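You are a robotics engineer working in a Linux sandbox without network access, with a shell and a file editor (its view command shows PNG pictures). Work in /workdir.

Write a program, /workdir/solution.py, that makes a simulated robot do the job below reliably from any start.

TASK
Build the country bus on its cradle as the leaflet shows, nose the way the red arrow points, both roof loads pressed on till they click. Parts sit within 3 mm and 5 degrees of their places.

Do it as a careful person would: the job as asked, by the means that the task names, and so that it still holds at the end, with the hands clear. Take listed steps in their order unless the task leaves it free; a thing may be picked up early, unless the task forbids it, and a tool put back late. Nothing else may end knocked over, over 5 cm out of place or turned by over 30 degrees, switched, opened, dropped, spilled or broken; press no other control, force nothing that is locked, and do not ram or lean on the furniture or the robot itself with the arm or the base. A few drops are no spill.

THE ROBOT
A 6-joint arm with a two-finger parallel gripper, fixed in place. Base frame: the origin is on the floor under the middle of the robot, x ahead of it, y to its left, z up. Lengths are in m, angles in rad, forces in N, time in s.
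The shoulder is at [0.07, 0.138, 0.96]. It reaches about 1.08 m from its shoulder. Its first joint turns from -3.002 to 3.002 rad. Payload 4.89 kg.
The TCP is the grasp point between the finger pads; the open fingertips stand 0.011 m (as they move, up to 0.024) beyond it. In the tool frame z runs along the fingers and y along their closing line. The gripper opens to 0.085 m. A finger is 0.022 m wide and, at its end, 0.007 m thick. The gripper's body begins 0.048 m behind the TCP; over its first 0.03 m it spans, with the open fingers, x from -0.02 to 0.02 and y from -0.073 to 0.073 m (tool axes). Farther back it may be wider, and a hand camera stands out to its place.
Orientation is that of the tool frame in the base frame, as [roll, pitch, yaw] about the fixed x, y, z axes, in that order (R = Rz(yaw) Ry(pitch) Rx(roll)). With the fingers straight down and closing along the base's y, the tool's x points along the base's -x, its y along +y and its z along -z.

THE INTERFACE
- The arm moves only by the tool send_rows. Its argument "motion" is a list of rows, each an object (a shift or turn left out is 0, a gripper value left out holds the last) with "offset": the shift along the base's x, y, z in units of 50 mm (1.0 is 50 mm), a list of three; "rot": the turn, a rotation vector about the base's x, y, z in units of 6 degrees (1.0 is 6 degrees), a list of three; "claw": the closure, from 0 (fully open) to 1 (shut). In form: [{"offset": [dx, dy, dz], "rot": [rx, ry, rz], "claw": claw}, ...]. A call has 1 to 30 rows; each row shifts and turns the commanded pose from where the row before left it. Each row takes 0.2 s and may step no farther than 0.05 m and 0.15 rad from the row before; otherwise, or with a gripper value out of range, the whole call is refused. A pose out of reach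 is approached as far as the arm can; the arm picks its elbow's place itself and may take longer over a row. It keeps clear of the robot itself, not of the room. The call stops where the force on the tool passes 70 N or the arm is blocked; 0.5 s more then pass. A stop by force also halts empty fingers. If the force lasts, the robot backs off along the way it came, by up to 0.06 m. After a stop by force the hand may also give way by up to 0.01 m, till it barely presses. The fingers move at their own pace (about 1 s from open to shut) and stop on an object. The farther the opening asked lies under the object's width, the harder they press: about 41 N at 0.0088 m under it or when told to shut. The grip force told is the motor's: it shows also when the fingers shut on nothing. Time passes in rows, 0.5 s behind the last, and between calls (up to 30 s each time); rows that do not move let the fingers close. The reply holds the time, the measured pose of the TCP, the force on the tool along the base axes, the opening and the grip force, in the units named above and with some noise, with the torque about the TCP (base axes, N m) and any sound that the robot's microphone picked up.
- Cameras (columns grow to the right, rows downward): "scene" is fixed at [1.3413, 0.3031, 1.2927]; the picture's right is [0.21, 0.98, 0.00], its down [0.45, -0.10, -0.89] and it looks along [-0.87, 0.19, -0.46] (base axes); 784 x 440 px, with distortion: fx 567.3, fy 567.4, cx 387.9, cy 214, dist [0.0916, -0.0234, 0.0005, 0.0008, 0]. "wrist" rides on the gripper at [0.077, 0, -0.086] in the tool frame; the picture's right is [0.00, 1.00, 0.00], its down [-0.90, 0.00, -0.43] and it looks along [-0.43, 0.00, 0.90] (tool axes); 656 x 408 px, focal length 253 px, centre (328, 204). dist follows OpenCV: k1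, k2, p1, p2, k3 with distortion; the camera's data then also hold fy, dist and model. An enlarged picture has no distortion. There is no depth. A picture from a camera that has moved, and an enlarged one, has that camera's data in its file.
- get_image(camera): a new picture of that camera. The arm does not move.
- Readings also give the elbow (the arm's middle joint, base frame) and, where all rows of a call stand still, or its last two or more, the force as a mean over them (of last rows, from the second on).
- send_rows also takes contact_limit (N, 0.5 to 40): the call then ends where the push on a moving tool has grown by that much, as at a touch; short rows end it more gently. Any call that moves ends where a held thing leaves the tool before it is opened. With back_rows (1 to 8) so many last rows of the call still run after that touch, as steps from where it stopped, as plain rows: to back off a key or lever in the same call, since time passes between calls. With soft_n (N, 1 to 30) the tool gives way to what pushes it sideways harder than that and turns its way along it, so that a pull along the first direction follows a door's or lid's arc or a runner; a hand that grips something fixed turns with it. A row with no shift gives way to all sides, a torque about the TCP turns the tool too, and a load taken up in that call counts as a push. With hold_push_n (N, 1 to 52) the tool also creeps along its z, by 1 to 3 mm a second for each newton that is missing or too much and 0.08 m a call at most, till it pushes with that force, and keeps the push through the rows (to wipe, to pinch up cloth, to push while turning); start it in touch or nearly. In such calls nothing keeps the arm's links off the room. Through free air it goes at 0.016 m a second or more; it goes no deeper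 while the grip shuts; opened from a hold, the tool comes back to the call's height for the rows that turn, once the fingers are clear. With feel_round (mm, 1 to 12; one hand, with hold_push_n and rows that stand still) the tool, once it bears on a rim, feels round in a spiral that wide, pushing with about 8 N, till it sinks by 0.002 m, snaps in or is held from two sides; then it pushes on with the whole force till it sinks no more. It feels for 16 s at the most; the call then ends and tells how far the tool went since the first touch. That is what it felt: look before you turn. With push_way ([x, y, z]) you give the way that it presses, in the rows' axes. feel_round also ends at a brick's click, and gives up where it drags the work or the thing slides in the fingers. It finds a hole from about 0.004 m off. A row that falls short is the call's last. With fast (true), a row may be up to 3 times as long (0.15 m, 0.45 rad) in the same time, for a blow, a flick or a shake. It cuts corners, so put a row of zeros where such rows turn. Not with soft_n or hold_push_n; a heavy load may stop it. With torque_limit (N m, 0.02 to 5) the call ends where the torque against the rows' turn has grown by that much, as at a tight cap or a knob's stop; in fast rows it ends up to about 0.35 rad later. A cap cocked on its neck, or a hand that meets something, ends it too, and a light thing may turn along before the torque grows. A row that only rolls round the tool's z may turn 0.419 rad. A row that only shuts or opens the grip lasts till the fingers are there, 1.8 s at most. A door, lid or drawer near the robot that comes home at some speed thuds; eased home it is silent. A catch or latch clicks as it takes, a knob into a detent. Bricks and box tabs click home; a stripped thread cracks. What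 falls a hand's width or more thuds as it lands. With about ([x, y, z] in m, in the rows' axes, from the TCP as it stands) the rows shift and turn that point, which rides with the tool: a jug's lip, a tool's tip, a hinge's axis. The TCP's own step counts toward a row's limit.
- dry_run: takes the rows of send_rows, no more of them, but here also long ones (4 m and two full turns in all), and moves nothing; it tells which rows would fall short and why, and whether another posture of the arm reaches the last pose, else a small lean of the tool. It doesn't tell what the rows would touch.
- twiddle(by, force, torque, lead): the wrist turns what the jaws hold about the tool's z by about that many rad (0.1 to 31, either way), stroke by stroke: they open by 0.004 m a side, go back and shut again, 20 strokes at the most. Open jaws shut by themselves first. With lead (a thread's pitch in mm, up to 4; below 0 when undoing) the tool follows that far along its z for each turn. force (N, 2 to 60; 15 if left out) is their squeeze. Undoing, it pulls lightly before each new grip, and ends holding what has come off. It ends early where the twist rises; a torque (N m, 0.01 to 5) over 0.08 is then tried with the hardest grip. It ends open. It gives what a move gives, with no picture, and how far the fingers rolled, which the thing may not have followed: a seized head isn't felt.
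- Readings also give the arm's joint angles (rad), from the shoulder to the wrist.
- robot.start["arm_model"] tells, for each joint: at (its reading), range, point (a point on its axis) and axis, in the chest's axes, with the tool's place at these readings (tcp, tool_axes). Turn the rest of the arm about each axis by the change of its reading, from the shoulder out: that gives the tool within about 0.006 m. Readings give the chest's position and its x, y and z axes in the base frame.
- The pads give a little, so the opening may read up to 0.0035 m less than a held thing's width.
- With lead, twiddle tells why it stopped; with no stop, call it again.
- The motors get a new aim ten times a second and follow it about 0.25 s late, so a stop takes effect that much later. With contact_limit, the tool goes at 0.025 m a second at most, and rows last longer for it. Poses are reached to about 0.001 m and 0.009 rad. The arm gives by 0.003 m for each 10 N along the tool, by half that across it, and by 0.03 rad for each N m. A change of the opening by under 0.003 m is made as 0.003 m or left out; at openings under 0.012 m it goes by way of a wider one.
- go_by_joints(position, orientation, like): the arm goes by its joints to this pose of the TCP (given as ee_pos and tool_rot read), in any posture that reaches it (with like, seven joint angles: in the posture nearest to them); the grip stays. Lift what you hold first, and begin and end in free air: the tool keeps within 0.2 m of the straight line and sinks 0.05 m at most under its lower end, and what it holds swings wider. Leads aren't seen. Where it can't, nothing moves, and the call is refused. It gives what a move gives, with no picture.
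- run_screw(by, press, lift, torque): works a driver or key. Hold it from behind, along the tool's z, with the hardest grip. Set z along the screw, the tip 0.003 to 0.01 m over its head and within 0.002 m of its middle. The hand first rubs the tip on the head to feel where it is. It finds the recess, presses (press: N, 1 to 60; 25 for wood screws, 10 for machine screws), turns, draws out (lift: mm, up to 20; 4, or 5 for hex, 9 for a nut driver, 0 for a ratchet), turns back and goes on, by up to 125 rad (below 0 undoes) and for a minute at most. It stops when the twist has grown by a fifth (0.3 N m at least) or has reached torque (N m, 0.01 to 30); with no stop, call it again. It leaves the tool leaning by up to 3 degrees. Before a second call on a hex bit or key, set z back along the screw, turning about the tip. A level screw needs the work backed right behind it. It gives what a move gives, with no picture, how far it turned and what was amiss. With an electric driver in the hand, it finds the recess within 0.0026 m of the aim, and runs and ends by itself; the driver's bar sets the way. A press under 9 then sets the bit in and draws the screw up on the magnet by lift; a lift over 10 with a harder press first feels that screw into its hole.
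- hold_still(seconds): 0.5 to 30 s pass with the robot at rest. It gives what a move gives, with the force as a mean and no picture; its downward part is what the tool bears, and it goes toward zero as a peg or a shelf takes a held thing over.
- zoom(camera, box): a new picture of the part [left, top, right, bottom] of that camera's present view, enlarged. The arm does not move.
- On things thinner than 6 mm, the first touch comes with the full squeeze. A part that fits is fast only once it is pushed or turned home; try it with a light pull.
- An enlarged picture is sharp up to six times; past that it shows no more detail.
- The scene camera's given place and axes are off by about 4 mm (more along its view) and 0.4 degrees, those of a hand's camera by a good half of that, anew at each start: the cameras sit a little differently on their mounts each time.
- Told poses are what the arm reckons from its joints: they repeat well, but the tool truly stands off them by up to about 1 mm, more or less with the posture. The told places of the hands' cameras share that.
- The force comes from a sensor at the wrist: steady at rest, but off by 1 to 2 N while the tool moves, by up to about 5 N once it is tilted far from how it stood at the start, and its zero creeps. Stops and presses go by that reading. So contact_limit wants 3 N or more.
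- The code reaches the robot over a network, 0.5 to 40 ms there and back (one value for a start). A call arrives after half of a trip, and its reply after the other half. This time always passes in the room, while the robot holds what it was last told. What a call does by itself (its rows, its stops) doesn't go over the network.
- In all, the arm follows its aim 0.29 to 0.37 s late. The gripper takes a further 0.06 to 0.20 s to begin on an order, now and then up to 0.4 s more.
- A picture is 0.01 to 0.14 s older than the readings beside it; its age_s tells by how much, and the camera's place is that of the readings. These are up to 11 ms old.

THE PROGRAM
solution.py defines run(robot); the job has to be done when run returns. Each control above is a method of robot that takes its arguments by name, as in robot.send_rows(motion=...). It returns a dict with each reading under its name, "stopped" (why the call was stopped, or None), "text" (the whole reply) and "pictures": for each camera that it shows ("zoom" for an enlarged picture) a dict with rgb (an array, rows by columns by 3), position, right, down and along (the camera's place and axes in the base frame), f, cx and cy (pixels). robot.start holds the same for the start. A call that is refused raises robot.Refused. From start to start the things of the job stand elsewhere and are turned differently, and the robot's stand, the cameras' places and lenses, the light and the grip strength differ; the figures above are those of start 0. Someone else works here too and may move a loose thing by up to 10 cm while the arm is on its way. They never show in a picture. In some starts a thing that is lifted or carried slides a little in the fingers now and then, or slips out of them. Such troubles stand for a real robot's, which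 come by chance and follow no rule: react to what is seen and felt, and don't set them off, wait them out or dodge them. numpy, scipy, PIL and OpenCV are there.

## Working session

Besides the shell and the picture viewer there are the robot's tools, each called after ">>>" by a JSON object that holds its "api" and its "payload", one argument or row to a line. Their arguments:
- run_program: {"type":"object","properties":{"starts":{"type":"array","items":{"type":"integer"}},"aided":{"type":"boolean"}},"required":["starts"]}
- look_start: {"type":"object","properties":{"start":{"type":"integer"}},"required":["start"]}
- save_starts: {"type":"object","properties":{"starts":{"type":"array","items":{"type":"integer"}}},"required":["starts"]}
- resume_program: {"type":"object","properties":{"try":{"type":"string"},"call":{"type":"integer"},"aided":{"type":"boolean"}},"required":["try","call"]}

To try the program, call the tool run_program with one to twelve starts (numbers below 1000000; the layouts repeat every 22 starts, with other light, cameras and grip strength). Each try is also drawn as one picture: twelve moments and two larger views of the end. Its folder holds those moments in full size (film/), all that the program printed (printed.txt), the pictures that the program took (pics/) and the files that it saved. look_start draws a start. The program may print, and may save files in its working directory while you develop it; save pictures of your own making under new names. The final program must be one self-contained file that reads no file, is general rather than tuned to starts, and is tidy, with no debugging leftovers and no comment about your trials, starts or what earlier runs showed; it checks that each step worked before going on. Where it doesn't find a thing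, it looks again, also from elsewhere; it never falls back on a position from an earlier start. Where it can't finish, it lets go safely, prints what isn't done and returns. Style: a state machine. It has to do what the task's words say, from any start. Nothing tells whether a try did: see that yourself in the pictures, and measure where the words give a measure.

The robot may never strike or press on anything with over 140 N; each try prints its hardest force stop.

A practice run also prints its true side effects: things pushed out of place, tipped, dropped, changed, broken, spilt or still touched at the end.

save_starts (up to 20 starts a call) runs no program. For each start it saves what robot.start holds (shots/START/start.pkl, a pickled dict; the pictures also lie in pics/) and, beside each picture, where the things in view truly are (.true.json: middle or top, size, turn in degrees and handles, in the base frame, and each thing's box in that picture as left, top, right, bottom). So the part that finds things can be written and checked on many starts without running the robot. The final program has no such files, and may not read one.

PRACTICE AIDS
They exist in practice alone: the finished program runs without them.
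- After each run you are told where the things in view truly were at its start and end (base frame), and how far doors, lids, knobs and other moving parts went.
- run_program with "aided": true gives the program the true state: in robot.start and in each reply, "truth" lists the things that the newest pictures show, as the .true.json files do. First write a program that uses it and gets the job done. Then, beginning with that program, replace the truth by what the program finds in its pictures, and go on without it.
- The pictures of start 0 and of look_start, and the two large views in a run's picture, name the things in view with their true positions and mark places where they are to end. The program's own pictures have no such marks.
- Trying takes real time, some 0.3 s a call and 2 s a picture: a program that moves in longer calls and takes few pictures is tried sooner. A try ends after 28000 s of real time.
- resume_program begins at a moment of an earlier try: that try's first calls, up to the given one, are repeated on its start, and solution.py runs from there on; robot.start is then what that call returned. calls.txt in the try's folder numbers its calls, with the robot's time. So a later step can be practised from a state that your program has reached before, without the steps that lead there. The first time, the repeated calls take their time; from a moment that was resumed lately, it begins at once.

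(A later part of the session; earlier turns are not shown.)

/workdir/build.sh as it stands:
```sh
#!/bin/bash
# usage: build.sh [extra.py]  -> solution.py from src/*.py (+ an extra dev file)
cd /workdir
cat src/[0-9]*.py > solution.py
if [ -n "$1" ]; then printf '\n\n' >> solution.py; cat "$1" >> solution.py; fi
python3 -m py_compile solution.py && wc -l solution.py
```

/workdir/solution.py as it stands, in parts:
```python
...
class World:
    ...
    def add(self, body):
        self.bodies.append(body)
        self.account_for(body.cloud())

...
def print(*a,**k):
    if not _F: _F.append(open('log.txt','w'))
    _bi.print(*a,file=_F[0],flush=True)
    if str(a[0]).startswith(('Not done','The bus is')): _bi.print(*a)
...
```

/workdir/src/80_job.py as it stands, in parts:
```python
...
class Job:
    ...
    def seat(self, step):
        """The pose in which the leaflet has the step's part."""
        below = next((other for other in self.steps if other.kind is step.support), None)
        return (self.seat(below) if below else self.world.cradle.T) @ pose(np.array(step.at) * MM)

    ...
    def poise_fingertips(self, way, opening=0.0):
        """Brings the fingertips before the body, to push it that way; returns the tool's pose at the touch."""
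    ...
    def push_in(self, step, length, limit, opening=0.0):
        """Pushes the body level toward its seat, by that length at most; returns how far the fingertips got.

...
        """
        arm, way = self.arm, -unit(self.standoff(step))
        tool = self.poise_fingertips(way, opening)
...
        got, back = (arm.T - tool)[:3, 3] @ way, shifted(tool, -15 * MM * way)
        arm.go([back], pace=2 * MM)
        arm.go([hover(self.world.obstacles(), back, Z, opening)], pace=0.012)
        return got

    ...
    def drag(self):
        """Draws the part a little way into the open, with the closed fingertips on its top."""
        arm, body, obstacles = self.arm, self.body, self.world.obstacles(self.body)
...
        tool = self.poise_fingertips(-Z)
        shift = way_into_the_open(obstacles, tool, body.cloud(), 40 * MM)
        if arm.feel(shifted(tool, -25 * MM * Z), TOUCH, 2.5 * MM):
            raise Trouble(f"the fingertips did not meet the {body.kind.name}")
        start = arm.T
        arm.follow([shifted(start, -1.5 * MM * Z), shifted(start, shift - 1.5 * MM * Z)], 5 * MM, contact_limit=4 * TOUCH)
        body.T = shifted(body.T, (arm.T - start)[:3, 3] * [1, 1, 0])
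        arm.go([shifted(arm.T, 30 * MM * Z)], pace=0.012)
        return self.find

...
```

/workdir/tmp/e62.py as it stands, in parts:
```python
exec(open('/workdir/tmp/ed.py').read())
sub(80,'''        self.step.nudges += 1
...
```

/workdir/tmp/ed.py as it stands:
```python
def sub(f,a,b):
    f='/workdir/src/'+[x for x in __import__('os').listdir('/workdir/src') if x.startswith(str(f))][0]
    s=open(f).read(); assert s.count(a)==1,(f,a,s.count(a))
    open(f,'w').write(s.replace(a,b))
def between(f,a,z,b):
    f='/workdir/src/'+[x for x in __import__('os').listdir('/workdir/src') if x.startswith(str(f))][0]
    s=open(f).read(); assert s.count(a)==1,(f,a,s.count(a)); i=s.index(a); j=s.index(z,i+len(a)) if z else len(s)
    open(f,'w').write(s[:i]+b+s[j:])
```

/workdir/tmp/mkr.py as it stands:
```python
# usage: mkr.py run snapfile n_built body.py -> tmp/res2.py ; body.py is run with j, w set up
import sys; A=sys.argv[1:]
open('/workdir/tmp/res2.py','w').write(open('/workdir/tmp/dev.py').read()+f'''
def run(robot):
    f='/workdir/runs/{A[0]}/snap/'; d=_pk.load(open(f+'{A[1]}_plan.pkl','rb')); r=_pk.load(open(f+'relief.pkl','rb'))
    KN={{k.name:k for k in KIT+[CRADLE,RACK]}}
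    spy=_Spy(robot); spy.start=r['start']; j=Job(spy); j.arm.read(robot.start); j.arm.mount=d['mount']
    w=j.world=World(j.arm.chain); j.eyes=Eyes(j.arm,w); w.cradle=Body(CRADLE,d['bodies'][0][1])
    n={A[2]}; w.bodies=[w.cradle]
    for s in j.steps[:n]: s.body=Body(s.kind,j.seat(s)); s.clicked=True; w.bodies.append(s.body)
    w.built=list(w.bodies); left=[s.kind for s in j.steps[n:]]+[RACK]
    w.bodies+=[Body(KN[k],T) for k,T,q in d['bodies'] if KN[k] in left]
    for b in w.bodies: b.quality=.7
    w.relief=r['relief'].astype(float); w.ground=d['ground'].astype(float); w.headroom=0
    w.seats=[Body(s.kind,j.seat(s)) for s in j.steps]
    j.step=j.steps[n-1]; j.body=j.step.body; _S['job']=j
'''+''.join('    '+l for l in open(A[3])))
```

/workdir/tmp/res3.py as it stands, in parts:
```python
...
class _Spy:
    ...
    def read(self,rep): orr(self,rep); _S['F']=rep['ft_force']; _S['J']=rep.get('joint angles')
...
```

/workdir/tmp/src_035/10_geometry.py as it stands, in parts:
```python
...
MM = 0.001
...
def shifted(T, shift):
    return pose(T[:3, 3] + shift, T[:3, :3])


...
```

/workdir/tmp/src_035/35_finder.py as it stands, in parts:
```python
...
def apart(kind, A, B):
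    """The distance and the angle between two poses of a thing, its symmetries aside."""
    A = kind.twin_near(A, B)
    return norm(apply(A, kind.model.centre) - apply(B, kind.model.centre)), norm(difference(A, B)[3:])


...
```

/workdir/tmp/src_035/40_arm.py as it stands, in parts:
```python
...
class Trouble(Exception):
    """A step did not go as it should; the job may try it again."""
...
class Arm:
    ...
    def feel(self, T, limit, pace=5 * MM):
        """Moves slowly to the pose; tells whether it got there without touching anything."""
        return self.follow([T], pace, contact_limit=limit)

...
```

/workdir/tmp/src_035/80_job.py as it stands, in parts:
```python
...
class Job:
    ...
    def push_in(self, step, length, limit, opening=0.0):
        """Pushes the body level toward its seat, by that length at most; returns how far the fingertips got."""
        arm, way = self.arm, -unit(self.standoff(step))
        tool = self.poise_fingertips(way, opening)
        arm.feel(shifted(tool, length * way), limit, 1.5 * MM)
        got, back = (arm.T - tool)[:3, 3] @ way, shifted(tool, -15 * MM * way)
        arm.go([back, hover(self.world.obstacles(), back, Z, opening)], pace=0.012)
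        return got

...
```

```bash
cd /workdir && cat > tmp/e63.py <<'EOF'
exec(open('/workdir/tmp/ed.py').read())
sub(80,'''        """Pushes the body level toward its seat, by that length at most; returns how far the fingertips got."""
''','''        """Pushes the body level toward its seat, by that length at most; returns how far the fingertips got.

        It goes slowly both ways, since a jolt would shake other parts out of their seats.
        """
''')
sub(80,'''        arm.feel(shifted(tool, length * way), limit, 1.5 * MM)
''','''        arm.feel(shifted(tool, -5 * MM * way), limit, 2 * MM)
        arm.feel(shifted(tool, length * way), limit, 0.5 * MM)
''')
sub(80,'''        tool = self.poise_fingertips(-Z)
        shift = way_into''','''        if apart(body.kind, body.T, self.seat(self.step))[0] < 8 * MM:
            raise Trouble(f"the {body.kind.name} is stuck in its seat")
        tool = self.poise_fingertips(-Z)
        shift = way_into''')
EOF
python3 tmp/e63.py; grep -n "def apart" -A8 src/*.py; printf 'j.locate=j.check_peg; j.run()\n' > tmp/x2.py; python3 tmp/mkr.py 040_start221 0452 15 tmp/x2.py && ./build.sh tmp/res2.py
```

```text
src/35_finder.py:202:def apart(kind, A, B):
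src/35_finder.py-203-    """The distance and the angle between two poses of a thing, its symmetries aside."""
src/35_finder.py-204-    A = kind.twin_near(A, B)
src/35_finder.py-205-    return norm(apply(A, kind.model.centre) - apply(B, kind.model.centre)), norm(difference(A, B)[3:])
src/35_finder.py-206-
src/35_finder.py-207-
src/35_finder.py-208-def resting_poses(kind, place, level, step, rests=None):
src/35_finder.py-209-    """The kind in each of its rests and at each step of yaw, with its middle over the place."""
src/35_finder.py-210-    for rest in rests or kind.rests:
2801 solution.py
```

>>> {"api": "resume_program", "payload": {
  "try": "040_start221",
  "call": 475
}}

```text
start 221: the program ran to its end; ended at 788 s after 40 calls; force stops 0; side effects: none; picture: runs/047_start221/film.png
truly, at the start (base frame, m): bus chassis middle [0.303, 0.478, 0.759], turned -1.0 degrees; wheel set middle [0.149, 0.356, 0.76], turned -104.0 degrees; wheel set middle [0.28, 0.364, 0.76], turned 161.0 degrees; bus bumper middle [0.176, 0.702, 0.747], turned 26.0 degrees; bus bonnet middle [0.009, 0.388, 0.754], turned -132.0 degrees; bus body middle [0.64, 0.714, 0.755], turned -179.0 degrees; bus bench middle [0.496, 0.677, 0.761], turned 59.0 degrees; bus bench middle [0.453, 0.402, 0.761], turned -137.0 degrees; bus bench middle [0.366, 0.392, 0.761], turned 24.0 degrees; windscreen panel middle [0.523, 0.565, 0.78], turned 0.0 degrees; tail board middle [0.661, 0.351, 0.774], turned 128.0 degrees; spare wheel middle [0.595, 0.472, 0.755], turned 176.0 degrees; bus roof middle [0.037, 0.62, 0.753], turned -91.0 degrees; toy milk churn middle [0.377, 0.714, 0.753], turned -157.0 degrees; toy coffee sack middle [0.575, 0.402, 0.757], turned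 -78.0 degrees; baluster middle [-0.082, 0.61, 0.765], turned 0.0 degrees
truly, at the end (base frame, m): bus chassis middle [0.33, 0.575, 0.785], turned 0.0 degrees; wheel set middle [0.414, 0.575, 0.776], turned 0.0 degrees; wheel set middle [0.262, 0.575, 0.776], turned 1.0 degrees; bus bumper middle [0.441, 0.574, 0.784], turned 0.0 degrees; bus bonnet middle [0.416, 0.575, 0.811], turned 0.0 degrees; bus body middle [0.299, 0.575, 0.812], turned 0.0 degrees; bus bench middle [0.299, 0.575, 0.827], turned 0.0 degrees; bus bench middle [0.341, 0.575, 0.827], turned 0.0 degrees; bus bench middle [0.257, 0.576, 0.827], turned 0.0 degrees; windscreen panel middle [0.378, 0.575, 0.84], turned 0.0 degrees; tail board middle [0.212, 0.575, 0.84], turned 0.0 degrees; spare wheel middle [0.209, 0.575, 0.833], turned 0.0 degrees; bus roof middle [0.299, 0.575, 0.881], turned -1.0 degrees; toy milk churn middle [0.329, 0.574, 0.898], turned -90.0 degrees; toy coffee sack middle [0.259, 0.575, 0.897], turned -147.0 degrees; leaflet middle [0.42, 0.87, 0.873], turned 3.0 degrees
The bus is built.
```

```bash
cd /workdir && python3 tmp/mkr.py 040_start225 0416 15 tmp/x2.py && ./build.sh tmp/res2.py
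```

```text
2801 solution.py
```

>>> {"api": "resume_program", "payload": {
  "try": "040_start225",
  "call": 440
}}

```text
start 225: the program ran to its end; ended at 729 s after 39 calls; force stops 0; side effects: none; picture: runs/048_start225/film.png
truly, at the start (base frame, m): bus chassis middle [0.393, 0.475, 0.759], turned 3.0 degrees; wheel set middle [0.24, 0.376, 0.76], turned -177.0 degrees; wheel set middle [0.375, 0.35, 0.76], turned 141.0 degrees; bus bumper middle [0.002, 0.502, 0.747], turned 118.0 degrees; bus bonnet middle [0.158, 0.452, 0.754], turned 84.0 degrees; bus body middle [0.675, 0.41, 0.755], turned 119.0 degrees; bus bench middle [0.591, 0.693, 0.761], turned 179.0 degrees; bus bench middle [0.473, 0.392, 0.761], turned 7.0 degrees; bus bench middle [0.676, 0.702, 0.761], turned -24.0 degrees; windscreen panel middle [0.573, 0.565, 0.78], turned 0.0 degrees; tail board middle [0.395, 0.697, 0.774], turned -32.0 degrees; spare wheel middle [0.491, 0.723, 0.756], turned 177.0 degrees; bus roof middle [0.123, 0.604, 0.753], turned -103.0 degrees; toy milk churn middle [0.502, 0.328, 0.753], turned 53.0 degrees; toy coffee sack middle [0.76, 0.613, 0.757], turned -135.0 degrees; baluster middle [-0.032, 0.61, 0.765], turned 0.0 degrees
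truly, at the end (base frame, m): bus chassis middle [0.38, 0.575, 0.785], turned 0.0 degrees; wheel set middle [0.312, 0.575, 0.776], turned 180.0 degrees; wheel set middle [0.465, 0.575, 0.776], turned 0.0 degrees; bus bumper middle [0.491, 0.575, 0.784], turned 0.0 degrees; bus bonnet middle [0.466, 0.575, 0.811], turned 0.0 degrees; bus body middle [0.349, 0.575, 0.812], turned 0.0 degrees; bus bench middle [0.349, 0.575, 0.827], turned 0.0 degrees; bus bench middle [0.307, 0.574, 0.827], turned 0.0 degrees; bus bench middle [0.391, 0.575, 0.827], turned 0.0 degrees; windscreen panel middle [0.428, 0.575, 0.84], turned 0.0 degrees; tail board middle [0.262, 0.574, 0.84], turned 0.0 degrees; spare wheel middle [0.259, 0.574, 0.833], turned 0.0 degrees; bus roof middle [0.349, 0.575, 0.881], turned 1.0 degrees; toy milk churn middle [0.379, 0.575, 0.898], turned 87.0 degrees; toy coffee sack middle [0.309, 0.574, 0.897], turned 144.0 degrees; leaflet middle [0.43, 0.869, 0.873], turned 5.0 degrees
The bus is built.
```

```bash
cd /workdir && for R in runs/04[78]_*; do echo $R; grep -v "  review" $R/log.txt | cut -c1-130; done
```

```text
runs/047_start221
[ 716.8 #4]   on peg [-2.66  0.74 -0.58 -0.    0.01  0.83] q 0.83 cpu 0.9
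[ 716.8 #4] check_peg spare wheel -> nudge cpu 0.9 
[ 737.1 #11] nudge spare wheel -> verify cpu 0.1 (True, array([0.14, 0.86, 0.4 ]))
[ 741.3 #15]   on peg [ 0.44  0.77 -0.7  -0.   -0.09 -0.09] q 0.79 cpu 0.7
[ 741.3 #15]   proud -0.44 [ 0.44  0.77 -0.7  -0.   -0.09 -0.09] accept
[ 741.3 #15] verify spare wheel -> accept cpu 0.8 [ 0.44  0.77 -0.7  -0.   -0.09 -0.09] q 0.79
The spare wheel is in place.
[ 741.3 #15] find spare wheel -> snug cpu 0.0 
[ 755.9 #20]    stop: row 16: touch 4.0 F [0.4 0.5 1.7] w 0.0 
[ 760.3 #22] snug spare wheel -> check_peg cpu 0.2 (False, array([-5.91, -0.36, -0.75]))
[ 765.2 #26]   on peg [ 0.37  0.74 -0.65 -0.   -0.1  -0.06] q 0.76 cpu 0.8
[ 765.2 #26] check_peg spare wheel -> review cpu 0.9 
[ 784.5 #39] review spare wheel -> finish cpu 2.1 
The bus is built.
[ 787.8 #40] finish spare wheel -> None cpu 0.0 
runs/048_start225
[ 663.2 #4]   on peg [-3.03 -0.13 -0.3  -0.   -0.14  1.  ] q 0.73 cpu 0.8
[ 663.2 #4] check_peg spare wheel -> nudge cpu 0.9 
[ 683.8 #11] nudge spare wheel -> verify cpu 0.1 (True, array([-0.12, -0.81,  0.04]))
[ 688.3 #15]   on peg [ 0.54 -1.08 -0.57  0.    0.46  1.  ] q 0.91 cpu 0.7
[ 688.3 #15]   proud -0.54 [ 0.54 -1.08 -0.57  0.    0.46  1.  ] accept
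[ 688.3 #15] verify spare wheel -> accept cpu 0.7 [ 0.54 -1.08 -0.57  0.    0.46  1.  ] q 0.91
The spare wheel is in place.
[ 688.3 #15] find spare wheel -> snug cpu 0.0 
[ 702.9 #20]    stop: row 18: touch 4.0 F [ 1.1 -0.8  1.5] w 0.0 
[ 707.2 #22] snug spare wheel -> check_peg cpu 0.2 (False, array([-5.97,  0.33, -1.25]))
[ 712.2 #26]   on peg [ 0.51 -1.05 -0.62  0.    0.32  0.77] q 0.88 cpu 0.8
[ 712.2 #26] check_peg spare wheel -> review cpu 0.9 
[ 725.9 #38] review spare wheel -> finish cpu 2.3 
The bus is built.
[ 729.3 #39] finish spare wheel -> None cpu 0.0 
```

```bash
cd /workdir && ls src && cp -r src tmp/src_049 && ./build.sh && wc -l solution.py && python3 -m pyflakes solution.py 2>&1 | head; awk 'length>130' solution.py | head; grep -n -i -E "debug|trial|start [0-9]|earlier run|todo|truth|aided|open\(|pickle|imwrite" solution.py | head -20
```

```text
10_geometry.py
20_models.py
25_hand.py
30_vision.py
35_finder.py
37_stereo.py
40_arm.py
50_planner.py
60_world.py
70_eyes.py
80_job.py
2676 solution.py
2676 solution.py
python3.13: No module named pyflakes
1433:def way_into_the_open(obstacles, tool, cloud, length):
2436:        shift = way_into_the_open(obstacles, tool, body.cloud(), 40 * MM)
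```

```bash
cd /workdir; cat build.sh
```

```text
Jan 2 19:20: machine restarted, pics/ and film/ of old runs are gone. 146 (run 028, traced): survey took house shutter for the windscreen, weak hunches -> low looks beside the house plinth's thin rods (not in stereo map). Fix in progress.
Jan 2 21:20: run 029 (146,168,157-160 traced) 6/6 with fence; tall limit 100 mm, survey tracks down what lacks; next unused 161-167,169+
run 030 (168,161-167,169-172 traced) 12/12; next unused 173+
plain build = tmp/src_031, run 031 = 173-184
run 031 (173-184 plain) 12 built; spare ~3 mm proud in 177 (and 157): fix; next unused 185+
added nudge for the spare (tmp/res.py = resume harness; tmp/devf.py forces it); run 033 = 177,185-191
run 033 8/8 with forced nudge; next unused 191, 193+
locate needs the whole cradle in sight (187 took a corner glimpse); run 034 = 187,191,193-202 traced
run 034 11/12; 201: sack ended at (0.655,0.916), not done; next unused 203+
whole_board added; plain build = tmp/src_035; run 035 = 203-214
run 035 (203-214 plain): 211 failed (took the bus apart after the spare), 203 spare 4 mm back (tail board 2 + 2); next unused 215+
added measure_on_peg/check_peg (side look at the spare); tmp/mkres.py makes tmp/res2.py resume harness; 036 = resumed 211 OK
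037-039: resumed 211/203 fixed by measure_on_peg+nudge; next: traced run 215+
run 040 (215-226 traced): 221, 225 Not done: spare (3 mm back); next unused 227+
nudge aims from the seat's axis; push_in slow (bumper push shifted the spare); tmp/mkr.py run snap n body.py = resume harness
#!/bin/bash
# usage: build.sh [extra.py]  -> solution.py from src/*.py (+ an extra dev file)
cd /workdir
cat src/[0-9]*.py > solution.py
if [ -n "$1" ]; then printf '\n\n' >> solution.py; cat "$1" >> solution.py; fi
python3 -m py_compile solution.py && wc -l solution.py
```

```bash
cd /workdir && python3 - <<'E'
import ast,re,collections
src=open('solution.py').read()
t=ast.parse(src)
names=collections.Counter(re.findall(r'[A-Za-z_][A-Za-z_0-9]*',src))
for n in ast.walk(t):
    if isinstance(n,(ast.FunctionDef,ast.ClassDef)) and names[n.name]<2: print('unused def',n.name)
for n in t.body:
    if isinstance(n,ast.Assign):
        for tg in n.targets:
            for x in ast.walk(tg):
                if isinstance(x,ast.Name) and names[x.id]<2: print('unused const',x.id)
    if isinstance(n,(ast.Import,ast.ImportFrom)):
        for a in n.names:
            nm=(a.asname or a.name).split('.')[0]
            if names[nm]<2: print('unused import',nm)
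# unused locals
for f in ast.walk(t):
    if isinstance(f,ast.FunctionDef):
        st=set();ld=set()
        for x in ast.walk(f):
            if isinstance(x,ast.Name):
                (st if isinstance(x.ctx,ast.Store) else ld).add(x.id)
        u=[s for s in st-ld if not s.startswith('_')]
        if u: print(f.name,'unused local',u)
        args=[a.arg for a in f.args.args if a.arg not in ld and a.arg!='self']
        if args: print(f.name,'unused arg',args)
E
grep -n "print(" solution.py; sed -n 1,40p solution.py
```

```text
unused def __post_init__
2245:                print(f"{state.__name__}: {trouble}")
2352:            print("The cradle is nowhere to be seen.")
2390:            print(f"The {step.kind.name} is nowhere to be seen.")
2576:        print(f"The {self.body.kind.name} is in place.")
2672:        print("Not done: " + ", ".join(undone) if undone else "The bus is built.")
"""Builds the toy country bus on its cradle.

Every part has a small solid model. The wrist camera finds the parts by matching these models
to its pictures, a planner picks grips that are clear and in reach at both ends of the carry,
and each part is measured in the hand against its seat before it is pushed home by feel.
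The job itself is the state machine in class Job at the end of the file.

Lengths are in m and poses are 4 x 4 matrices; only the models are written in mm.
"""
import contextlib
import copy
import itertools
from dataclasses import dataclass

import cv2
import numpy as np
from scipy import ndimage
from scipy.spatial import ConvexHull, cKDTree
from scipy.spatial.transform import Rotation

MM = 0.001
DEG = np.pi / 180
X, Y, Z = np.eye(3)


# ---------------------------------------------------------------- poses

def unit(v):
    return v / np.maximum(np.linalg.norm(v, axis=-1, keepdims=True), 1e-12)


def turn(rotvec):
    return cv2.Rodrigues(np.asarray(rotvec, float))[0]


def rotvec(R):
    return Rotation.from_matrix(R[:3, :3]).as_rotvec()


def pose(p=(0, 0, 0), R=None):
```

```bash
cd /workdir && cat src/80_job.py | sed -n 1,420p
```

```text
# ---------------------------------------------------------------- the leaflet

@dataclass
class Step:
    """A part's seat in its support's frame (mm), and the way out of it to where the part is free (mm).

    A part that clicks is pressed on at once, and one that hangs on a peg is nudged home if it stands proud.
    One that creeps out of its seat is pushed home last of all.
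    """
    kind: Kind
    support: Kind
    at: tuple
    standoff: np.ndarray
    clicks: bool = False
    hangs: bool = False
    creeps: bool = False
    clicked: bool = False
    body: Body = None
    tries: int = 0
    nudges: int = 0


def leaflet():
    return [Step(CHASSIS, CRADLE, (0, 0, 26), 9 * Z),
            Step(WHEEL_SET, CHASSIS, (-68, 0, 10), 44 * Z),
            Step(WHEEL_SET, CHASSIS, (85, 0, 10), 44 * Z),
            Step(BUMPER, CHASSIS, (115, 0, 11.2), 21 * X, creeps=True),
            Step(BONNET, CHASSIS, (87.4, 0, 30.8), 10 * Z),
            Step(BODY, CHASSIS, (-31, 0, 30.8), 10 * Z),
            Step(BENCH, BODY, (-42, 0, 9.4), 24 * Z),
            Step(BENCH, BODY, (0, 0, 9.4), 24 * Z),
            Step(BENCH, BODY, (42, 0, 9.4), 24 * Z),
            Step(TAIL_BOARD, BODY, (-79, 0, 9.4), 24 * Z),
            Step(WINDSCREEN, BODY, (79, 0, 9.4), 24 * Z),
            Step(SPARE_WHEEL, TAIL_BOARD, (-12, 0, 28.1), -21 * X, hangs=True),
            Step(ROOF, BODY, (0, 0, 72), 9 * Z),
            Step(SACK, ROOF, (-40, 0, 11.5), 13 * Z, clicks=True),
            Step(CHURN, ROOF, (30, 0, 11.5), 13 * Z, clicks=True)]


# ---------------------------------------------------------------- the job

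MOST_TRIES, MOST_NUDGES, MOST_TROUBLES = 20, 6, 80
SQUEEZE, STRADDLE, PLAY, TOUCH = 10 * MM, 18 * MM, 0.5 * MM, 5.0


@dataclass
class Hold:
    """What is in the fingers and where it is to go. The pose and the way down at the grip are in the tool frame."""
    gripped: np.ndarray
    down: np.ndarray
    width: float
    goal: Stance
    target: np.ndarray
    to_seat: bool
    fumbles: int = 0

    def __post_init__(self):
        self.in_hand = self.gripped

    def slides(self, tool):
        """The ways in which the part may have slid: down as it was picked up, and down as it is held now."""
        first, last = tool[:3, :3] @ self.down, -way_out(tool)
        return [unit(first + last)] if first @ last > np.cos(12 * DEG) else [first, unit(first + last), last]

    def tool(self, shift=np.zeros(3)):
        """The tool's pose that has the part at its target, or that far off it."""
        return shifted(self.target, shift) @ inverse(self.in_hand)


class Job:
    """The state machine. Each state is a method that does one thing, checks it and returns the next state.

        locate > survey > find > plan > pick > carry > align > insert > release > verify > (press, nudge) ...
        ... accept > find, for each part, and then snug > check_peg > review > finish

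    A part that can't go to its seat in one grip is carried to the table, and find takes it up again.
    One that can't be gripped where it lies is freed by make_room or drag. Any mishap leads to recover:
    a check that fails, a call that is refused, or a picture that holds too little to compute with.
    """

    def __init__(self, robot):
        self.arm, self.steps, self.mishaps = Arm(robot), leaflet(), (Trouble, robot.Refused, ValueError)
        self.world = self.eyes = self.step = self.body = self.leg = self.hold = None
        self.troubles, self.failures, self.shaken = [], [], False

    def run(self):
        state = self.locate
        while state:
            try:
                state = state()
            except self.mishaps as trouble:
                print(f"{state.__name__}: {trouble}")
                self.troubles.append(state)
                state = self.recover if len(self.troubles) < MOST_TROUBLES else self.finish

    # -------- what the states share

    def undone(self):
        return [step for step in self.steps if step.body is None or step.body not in self.world.built]

    def support(self, step):
        return next(body for body in self.world.bodies if body.kind is step.support)

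    def seat(self, step):
        """The pose in which the leaflet has the step's part."""
        below = next((other for other in self.steps if other.kind is step.support), None)
        return (self.seat(below) if below else self.world.cradle.T) @ pose(np.array(step.at) * MM)

    def standoff(self, step):
        return self.world.cradle.T[:3, :3] @ step.standoff * MM

    def seated(self, step, T):
        """Whether the step's part is in its seat at that pose, or so nearly that the push to come will do the rest."""
        distance, angle = apart(step.kind, T, self.seat(step))
        if step.creeps or step.hangs and step.nudges < MOST_NUDGES:
            return distance < 5 * MM and angle < 12 * DEG
        return distance < 2.4 * MM and angle < 4 * DEG

    def proud(self):
        """How far the body stands out of its seat."""
        return (self.body.T - self.seat(self.step))[:3, 3] @ unit(self.standoff(self.step))

    def sits(self):
        """Looks whether the body is in its seat."""
        if self.step.hangs:
            self.eyes.measure_on_peg(self.body, self.support(self.step), unit(self.standoff(self.step)))
        else:
            self.eyes.measure(self.body)
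        return self.body.quality > DOUBTFUL and self.seated(self.step, self.body.T)

    def wants_nudge(self):
        return self.step.hangs and self.step.nudges < MOST_NUDGES and self.proud() > 1.4 * MM

    def last_touch(self):
        """The next state for a body that is in its seat."""
        if self.step.clicks and not self.step.clicked:
            return self.press
        return self.nudge if self.wants_nudge() else self.accept

    def holds(self):
        return self.hold is not None and self.arm.opening > max(self.hold.width - 0.7 * SQUEEZE, 1.5 * MM)

    def check_hold(self):
        if not self.holds():
            raise Trouble(f"the {self.body.kind.name} has left the fingers")

    def poise_fingertips(self, way, opening=0.0):
        """Brings the fingertips before the body, to push it that way; returns the tool's pose at the touch."""
        arm, cloud = self.arm, self.body.cloud()
        front = cloud[cloud @ way < (cloud @ way).min() + 0.5 * MM]
        tool = fingertips_on(self.world.obstacles(self.body), arm.T, front.mean(0), way, opening)
        ready = shifted(tool, -15 * MM * way)
        over = hover(self.world.obstacles(), ready, Z, opening)
        arm.go(transit(self.world.obstacles(), arm.T, over, max(opening, arm.opening)), opening=opening)
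        arm.set_opening(opening)
        if not arm.feel(ready, TOUCH):
            raise Trouble(f"the fingertips met something on their way to the {self.body.kind.name}")
        return tool

    def push_in(self, step, length, limit, opening=0.0):
        """Pushes the body level toward its seat, by that length at most; returns how far the fingertips got.

        It goes slowly both ways, since a jolt would shake other parts out of their seats.
        """
        arm, way = self.arm, -unit(self.standoff(step))
        tool = self.poise_fingertips(way, opening)
        arm.feel(shifted(tool, -5 * MM * way), limit, 2 * MM)
        arm.feel(shifted(tool, length * way), limit, 0.5 * MM)
        got, back = (arm.T - tool)[:3, 3] @ way, shifted(tool, -15 * MM * way)
        arm.go([back], pace=2 * MM)
        arm.go([hover(self.world.obstacles(), back, Z, opening)], pace=0.012)
        return got

    def stops(self, grips, on_edge=False):
        """Stances on free parts of the table, where the body can be left and taken anew."""
        kind, world, stops = self.body.kind, self.world, []
        for rank, spot in enumerate(world.free_spots(self.body, 2 if on_edge else 3)):
            obstacles = world.obstacles(self.body).near(np.r_[spot, 0])
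            plan_view = cKDTree(obstacles.points[:, :2])
            for T in resting_poses(kind, spot, world.table, 30 * DEG):
                footprint = apply(T, kind.model.cloud[::5])[:, :2]
                if plan_view.query(footprint)[0].min() < 6 * MM or world.within_table(footprint).min() < -40 * MM:
                    continue
                rest = Stance(grips, T, obstacles, 5 * MM * Z, 0.2 * rank + kind.wobble(T))
                stops.append(rest)
                for brink, fall in brinks(kind, T) if on_edge else ():
                    cost = rest.cost + kind.wobble(T) + 1.5 + fall / (15 * MM)
                    stops.append(Stance(grips, brink, obstacles, 5 * MM * Z, cost, rest))
        return [stop for stop in stops if np.isfinite(stop.best.min())]

    # -------- getting to know the table

    def locate(self):
        """Finds the cradle, which gives the table's height and the middle of the work."""
        self.world = World(self.arm.chain)
        self.eyes = Eyes(self.arm, self.world)
        self.world.cradle = self.eyes.locate_cradle()
        if self.world.cradle is None:
            print("The cradle is nowhere to be seen.")
            return self.finish
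        self.world.add(self.world.cradle)
        self.eyes.calibrate(FROM_ABOVE)
        return self.survey

    def survey(self):
        """Maps the table from high up; after that the arm may come down among the things."""
        self.eyes.survey()
        self.world.headroom = 0.0
        for kind in [RACK] + KIT:
            self.eyes.follow_hunches(kind)
        for kind in KIT:
            self.eyes.track_down(kind, everywhere=True)
        self.eyes.calibrate(0.24)
        self.world.built.append(self.world.cradle)
        self.world.seats = [Body(step.kind, self.seat(step)) for step in self.steps]
        return self.find

    # -------- one part

    def find(self):
        """Picks the leaflet's next step and takes a close look at a part for it."""
        world = self.world
        for kind in list(world.lost):
            self.eyes.track_down(kind, everywhere=self.shaken)
        if self.shaken:
            return self.check_peg
        if not self.undone():
            return self.snug
        self.step = step = self.undone()[0]
        step.tries += 1
        if step.tries > MOST_TRIES:
            return self.finish
        if world.lacks(step.kind):
            self.eyes.track_down(step.kind, everywhere=True)
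        loose = [body for body in world.loose() if body.kind is step.kind]
        if not loose:
            print(f"The {step.kind.name} is nowhere to be seen.")
            return self.finish
        self.body = min(loose, key=lambda body: norm(body.middle() - self.seat(step)[:3, 3]))
        if not self.eyes.confirm(self.body):
            return self.find
        for body in self.eyes.missed():
            if body is not self.body:
                self.eyes.confirm(body)
        return self.last_touch() if self.seated(step, self.body.T) else self.plan

    def plan(self):
        """Chooses a grip that serves all the way to the seat, or else the first leg of a way by the table."""
        body, seat, standoff = self.body, self.seat(self.step), self.standoff(self.step)
        grips, obstacles = Grips.of(body.kind), self.world.obstacles(body)
        off = body.middle() - apply(seat, body.model.centre)
        half_in = norm(np.cross(off, unit(standoff))) < 4 * MM and norm(off) < norm(standoff)
        lift = standoff - off if half_in else np.zeros(3)
        start = Stance(grips, body.T, obstacles.near(body.middle()), lift).shun(self.failures)
        goal = Stance(grips, seat, obstacles.near(seat[:3, 3]), standoff).shun(self.failures)
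        cost, self.leg = best_route(grips, start, [], goal)
        for on_edge, bearable in ((False, REGRASP_COST + 2), (True, 3 * REGRASP_COST + 2)):
            if cost > bearable:
                cost, self.leg = best_route(grips, start, self.stops(grips, on_edge), goal)
        return self.pick if self.leg else self.make_room

    def make_room(self):
        """Plans to move a loose part that hems in the wanted one to a free spot."""
        wanted, tree = self.body, cKDTree(self.body.cloud())
        gaps = {body: tree.query(body.cloud())[0].min() for body in self.world.loose() if body is not wanted}
        for self.body in sorted(gaps, key=gaps.get):
            if gaps[self.body] < 40 * MM and self.eyes.inspect(self.body):
                grips = Grips.of(self.body.kind)
                start = Stance(grips, self.body.T, self.world.obstacles(self.body).near(self.body.middle()))
                for stop in sorted(self.stops(grips), key=lambda s: s.cost + (s.best + start.best + grips.costs).min())[:8]:
                    self.leg = best_route(grips, start, [], stop)[1]
                    if self.leg:
                        return self.pick
        self.body = wanted
        return self.drag

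    def drag(self):
        """Draws the part a little way into the open, with the closed fingertips on its top."""
        arm, body, obstacles = self.arm, self.body, self.world.obstacles(self.body)
        if apart(body.kind, body.T, self.seat(self.step))[0] < 8 * MM:
            raise Trouble(f"the {body.kind.name} is stuck in its seat")
        tool = self.poise_fingertips(-Z)
        shift = way_into_the_open(obstacles, tool, body.cloud(), 40 * MM)
        if arm.feel(shifted(tool, -25 * MM * Z), TOUCH, 2.5 * MM):
            raise Trouble(f"the fingertips did not meet the {body.kind.name}")
        start = arm.T
        arm.follow([shifted(start, -1.5 * MM * Z), shifted(start, shift - 1.5 * MM * Z)], 5 * MM, contact_limit=4 * TOUCH)
        body.T = shifted(body.T, (arm.T - start)[:3, 3] * [1, 1, 0])
        arm.go([shifted(arm.T, 30 * MM * Z)], pace=0.012)
        return self.find

    def pick(self):
        """Goes over the part, makes sure that it still lies there, and grips it."""
        arm, world, body = self.arm, self.world, self.body
        start, grip, goal = self.leg
        (tool, opening), width, planned = start.tool(grip), start.grips.widths[grip], body.T
        over = hover(world.obstacles(), tool, way_out(tool), opening)
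        arm.go(transit(world.obstacles(), arm.T, over, max(opening, arm.opening)), opening=opening)
        picture = arm.enlarge(arm.picture(), body.cloud(), 12 * MM)
        now = Body(body.kind, planned)
        fit([picture], {now: ON_LEVEL}, others=world.others(body), reach=2 * MM)
        distance, angle = apart(body.kind, now.T, planned)
        if distance > 3 * MM or angle > 5 * DEG or quality([picture], now, world.others(body), True) < 0.5 * body.quality:
            raise Trouble(f"the {body.kind.name} is not where it was")
        body.T, tool = now.T, now.T @ inverse(planned) @ tool
        if not arm.feel(tool, TOUCH) and norm(arm.T[:3, 3] - tool[:3, 3]) > 2 * MM:
            raise Trouble(f"the fingers met something on their way to the {body.kind.name}")
        arm.set_opening(width - SQUEEZE)
        if not max(width - 4 * MM, 2 * MM) < arm.opening < width + 2.5 * MM:
            arm.set_opening(opening)
            raise Trouble(f"the fingers did not close on the {body.kind.name}")
        gripped, down = inverse(arm.T) @ body.T, -way_out(arm.T) @ arm.T[:3, :3]
        to_seat = body.kind is self.step.kind and self.seated(self.step, goal.T)
        self.hold = Hold(gripped, down, width, goal, goal.tool(grip)[0] @ gripped, to_seat)
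        self.step.clicked = False
        arm.go([shifted(arm.T, start.standoff if start.standoff.any() else 12 * MM * Z)], pace=5 * MM)
        return self.carry

    def carry(self):
        """Takes the part to a pose just clear of its goal."""
        arm, hold, obstacles = self.arm, self.hold, self.world.obstacles(self.body)
        self.check_hold()
        load, standoff = Solid(apply(hold.in_hand, self.body.model.corners), ""), hold.goal.standoff
        over = hover(obstacles, hold.tool(standoff + 6 * MM * unit(standoff)), Z, hold.width, load)
        arm.go(transit(obstacles, arm.T, over, hold.width, load), pace=0.03)
        return self.align

    def align(self):
        """Measures the part in the hand against its goal, and lines it up at the standoff."""
        arm, body, hold = self.arm, self.body, self.hold
        for attempt in range(6):
            self.check_hold()
            body.T = arm.T @ hold.in_hand
            built = self.eyes.measure_held(body, arm.T @ hold.gripped, hold.slides(arm.T))
            if body.quality < DOUBTFUL:
                raise Trouble(f"the {body.kind.name} does not show in the fingers")
            hold.in_hand, hold.target = inverse(arm.T) @ body.T, body.kind.twin_near(hold.goal.T, body.T)
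            support = self.support(self.step)
            if hold.to_seat and support in built:
                drift = (apply(built[support] @ inverse(support.T), hold.target[:3, 3]) - hold.target[:3, 3]) * [1, 1, 0]
                hold.target = shifted(hold.target, unit(drift) * max(0.0, norm(drift) - PLAY))
            if not arm.chain.reaches(hold.tool()) or hold.goal.obstacles.gap(hold.tool(), hold.width) < -MM:
                return self.divert
            ready = hold.tool(hold.goal.standoff)
            distance, angle = apart(body.kind, shifted(hold.target, hold.goal.standoff), body.T)
            along = (ready - arm.T)[:3, 3] @ unit(hold.goal.standoff)
            slack = max(1.0, attempt / 2)
            if abs(along) < 3 * MM and distance < np.hypot(slack * MM, along) and angle < slack * 1.2 * DEG:
                return self.insert
            above = shifted(ready, Z * max(0.0, arm.T[2, 3] - ready[2, 3]))
            aside = angle > 5 * DEG or norm((ready - arm.T)[:2, 3]) > 8 * MM
            if not arm.feel(above if aside else ready, TOUCH):
                if self.holds() and not (hold.to_seat or aside):
                    return self.release
                raise Trouble(f"the {body.kind.name} was held up on its way down")
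        raise Trouble(f"the {body.kind.name} can't be lined up")

    def insert(self):
        """Moves the part home by feel, and lets go only where it has come to its depth."""
        arm, body, hold = self.arm, self.body, self.hold
        out = unit(hold.goal.standoff)
        arm.clicked()
        for limit, enough in ((TOUCH, 2 * MM if self.step.clicks else 1.2 * MM), (2 * TOUCH, 4 * MM)):
            arm.feel(hold.tool(-out * (2 * MM if out[2] > 0.5 else 0.8 * MM)), limit, 2.5 * MM)
            body.T = arm.T @ hold.in_hand
            if not (self.holds() and hold.to_seat) or (body.T - hold.target)[:3, 3] @ out < enough:
                return self.release
        self.shaken = True
        arm.follow([hold.tool(hold.goal.standoff)], 5 * MM)
        raise Trouble(f"the {body.kind.name} does not go in")

    def release(self):
        """Opens the fingers as far as there is room and takes the hand clear."""
        arm, hold, obstacles = self.arm, self.hold, self.world.obstacles(self.body)
        openings = openings_for(hold.width)
        opening = next((o for o in openings if obstacles.gap(arm.T, o) > 0.5 * MM), openings[-1])
        self.hold, way = None, way_out(arm.T)
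        arm.set_opening(opening)
        arm.go([hover(self.world.obstacles(), shifted(arm.T, 30 * MM * way), way, opening)], pace=0.012)
        if hold.goal.sequel is not hold.goal:
            self.body.T = hold.goal.sequel.T
        self.step.clicked = hold.to_seat and arm.clicked()
        return self.verify if hold.to_seat else self.find

    def verify(self):
        """Looks whether the part sits in its seat. If not, it is taken as loose again and the bus is looked over."""
        if self.sits():
            return self.last_touch()
        self.shaken = True
        return self.find

    def press(self):
        """Pushes a roof load down with the closed fingertips, harder each time, till it clicks."""
        arm, step, tool = self.arm, self.step, self.poise_fingertips(-Z)
        arm.clicked()
        for limit in (15, 28, 40):
            arm.feel(shifted(tool, -25 * MM * Z), limit, 2.5 * MM)
            step.clicked = arm.clicked()
            if step.clicked:
                break
        else:
            arm.send([{}] * 15, hold_push_n=52)
            step.clicked = arm.clicked()
        arm.go([shifted(tool, 30 * MM * Z)], pace=0.012)
        if not step.clicked:
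            raise Trouble(f"the {self.body.kind.name} has not clicked")
        return self.verify

    def nudge(self):
        """Slides a part home on its peg, with a fingertip on each side of the peg; that also rights a leaning board."""
        step, proud = self.step, self.proud()
        step.nudges += 1
        self.body.T = shifted(self.seat(step), proud * unit(self.standoff(step)))
        self.push_in(step, proud + 1.5 * MM, 4.0, STRADDLE)
        self.body.T = self.seat(step)
        return self.verify
```

```bash
cd /workdir && sed -n 420,520p src/80_job.py; md5sum solution.py; tail -5 solution.py; df -h /workdir | tail -1
```

```text
    def accept(self):
        """Counts the part as built."""
        self.step.body, self.body.T = self.body, self.seat(self.step)
        self.world.built.append(self.body)
        self.failures.clear()
        print(f"The {self.body.kind.name} is in place.")
        return self.find

    # -------- trouble, and the end

    def recover(self):
        """Gets the hand clear and goes on from what it holds."""
        arm, hold = self.arm, self.hold
        if not self.world.built:
            return self.locate
        if self.holds():
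            hold.fumbles += 1
            arm.follow([shifted(arm.T, 15 * MM * Z)], 5 * MM)
            return self.carry if hold.fumbles < 3 else self.divert if hold.fumbles < 6 else self.lower
        self.hold = None
        if hold is not None:
            self.body.T = arm.T @ hold.in_hand
            self.world.forget(self.body)
            self.shaken |= cKDTree(self.world.cradle.cloud()[:, :2]).query(self.body.middle()[:2])[0] < self.body.model.radius
        elif self.troubles[-1] == self.pick:
            start, grip, _ = self.leg
            self.failures.append(start.tool(grip)[0])
        arm.follow([shifted(arm.T, 40 * MM * way_out(arm.T))], 0.01)
        return self.find

    def divert(self):
        """Chooses a place on the table for a part that can't go to its goal as it is held."""
        hold = self.hold
        self.failures.append(hold.tool())
        stops = self.stops(Grips.as_held(self.body.kind, hold.in_hand, hold.width))
        stop = min(stops, key=lambda stop: stop.settle(0) + stop.cost, default=None)
        if stop is None or np.isinf(stop.best[0]):
            return self.lower
        hold.goal, hold.target, hold.to_seat = stop, stop.tool(0)[0] @ hold.in_hand, False
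        hold.fumbles += 1
        return self.carry if hold.fumbles < 8 else self.lower

    def lower(self):
        """As a last resort, lets the part down as it is held, over a free spot, till it touches."""
        arm, hold, world = self.arm, self.hold, self.world
        load = Solid(apply(hold.in_hand, self.body.model.corners), "")
        for spot in world.free_spots(self.body, 3):
            with contextlib.suppress(NoWay):
                low = pose(np.r_[spot, world.table], arm.T[:3, :3])
                over = hover(world.obstacles(self.body), low, Z, hold.width, load)
                arm.follow(transit(world.obstacles(self.body), arm.T, over, hold.width, load), 0.03)
                break
        arm.feel(shifted(arm.T, Z * (world.table - arm.T[2, 3])), TOUCH)
        self.body.T, hold.to_seat = arm.T @ hold.in_hand, False
        hold.goal = hold.goal.sequel
        return self.release

    def snug(self):
        """Pushes what may have crept out of its seat home again, lightly, with the closed fingertips."""
        setbacks = self.troubles.count(self.snug)
        for step in self.steps:
            if step.creeps and setbacks < 3:
                self.body = step.body
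                if not -2.5 * MM < self.push_in(step, 7 * MM, 4.0 + 3 * setbacks) < 6 * MM:
                    raise Trouble(f"the {step.kind.name} does not feel home")
        return self.check_peg

    def check_peg(self):
        """Looks again at what hangs on a peg: it may have slid out, or have tipped the board that bears it."""
        for step in self.steps:
            if step.hangs and step.body in self.world.built:
                self.step, self.body = step, step.body
                if self.sits() and self.wants_nudge():
                    self.world.built.remove(self.body)
                    return self.nudge
                self.body.T = self.seat(step)
        return self.review

    def review(self):
        """Looks the bus over. A part that looks amiss is taken as loose again if a close look agrees."""
        world, steps, self.shaken = self.world, {step.body: step for step in self.steps}, False
        for body, sight in self.eyes.look_over_bus():
            step = steps[body]
            if sight.quality > DOUBTFUL + 0.05 and self.seated(step, sight.T):
                continue
            found = self.eyes.inspect(body)
            if found and not self.seated(step, body.T) and body.quality > min(SURE, sight.quality + 0.15):
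                world.built.remove(body)
            elif not found and sight.quality < DOUBTFUL - 0.05:
                world.forget(body)
            else:
                body.T = self.seat(step)
        return self.find if self.undone() else self.finish

    def finish(self):
        """Lets go of anything that is still held, takes the hand clear and tells how the job stands."""
        with contextlib.suppress(*self.mishaps):
            if self.holds():
                self.lower()()
            self.arm.follow([shifted(self.arm.T, 60 * MM * Z)])
8a94cb5b30594507ea8436fefc137a87  solution.py
        print("Not done: " + ", ".join(undone) if undone else "The bus is built.")


def run(robot):
    Job(robot).run()
/dev/vda        252G   12G   70G  15% /
```

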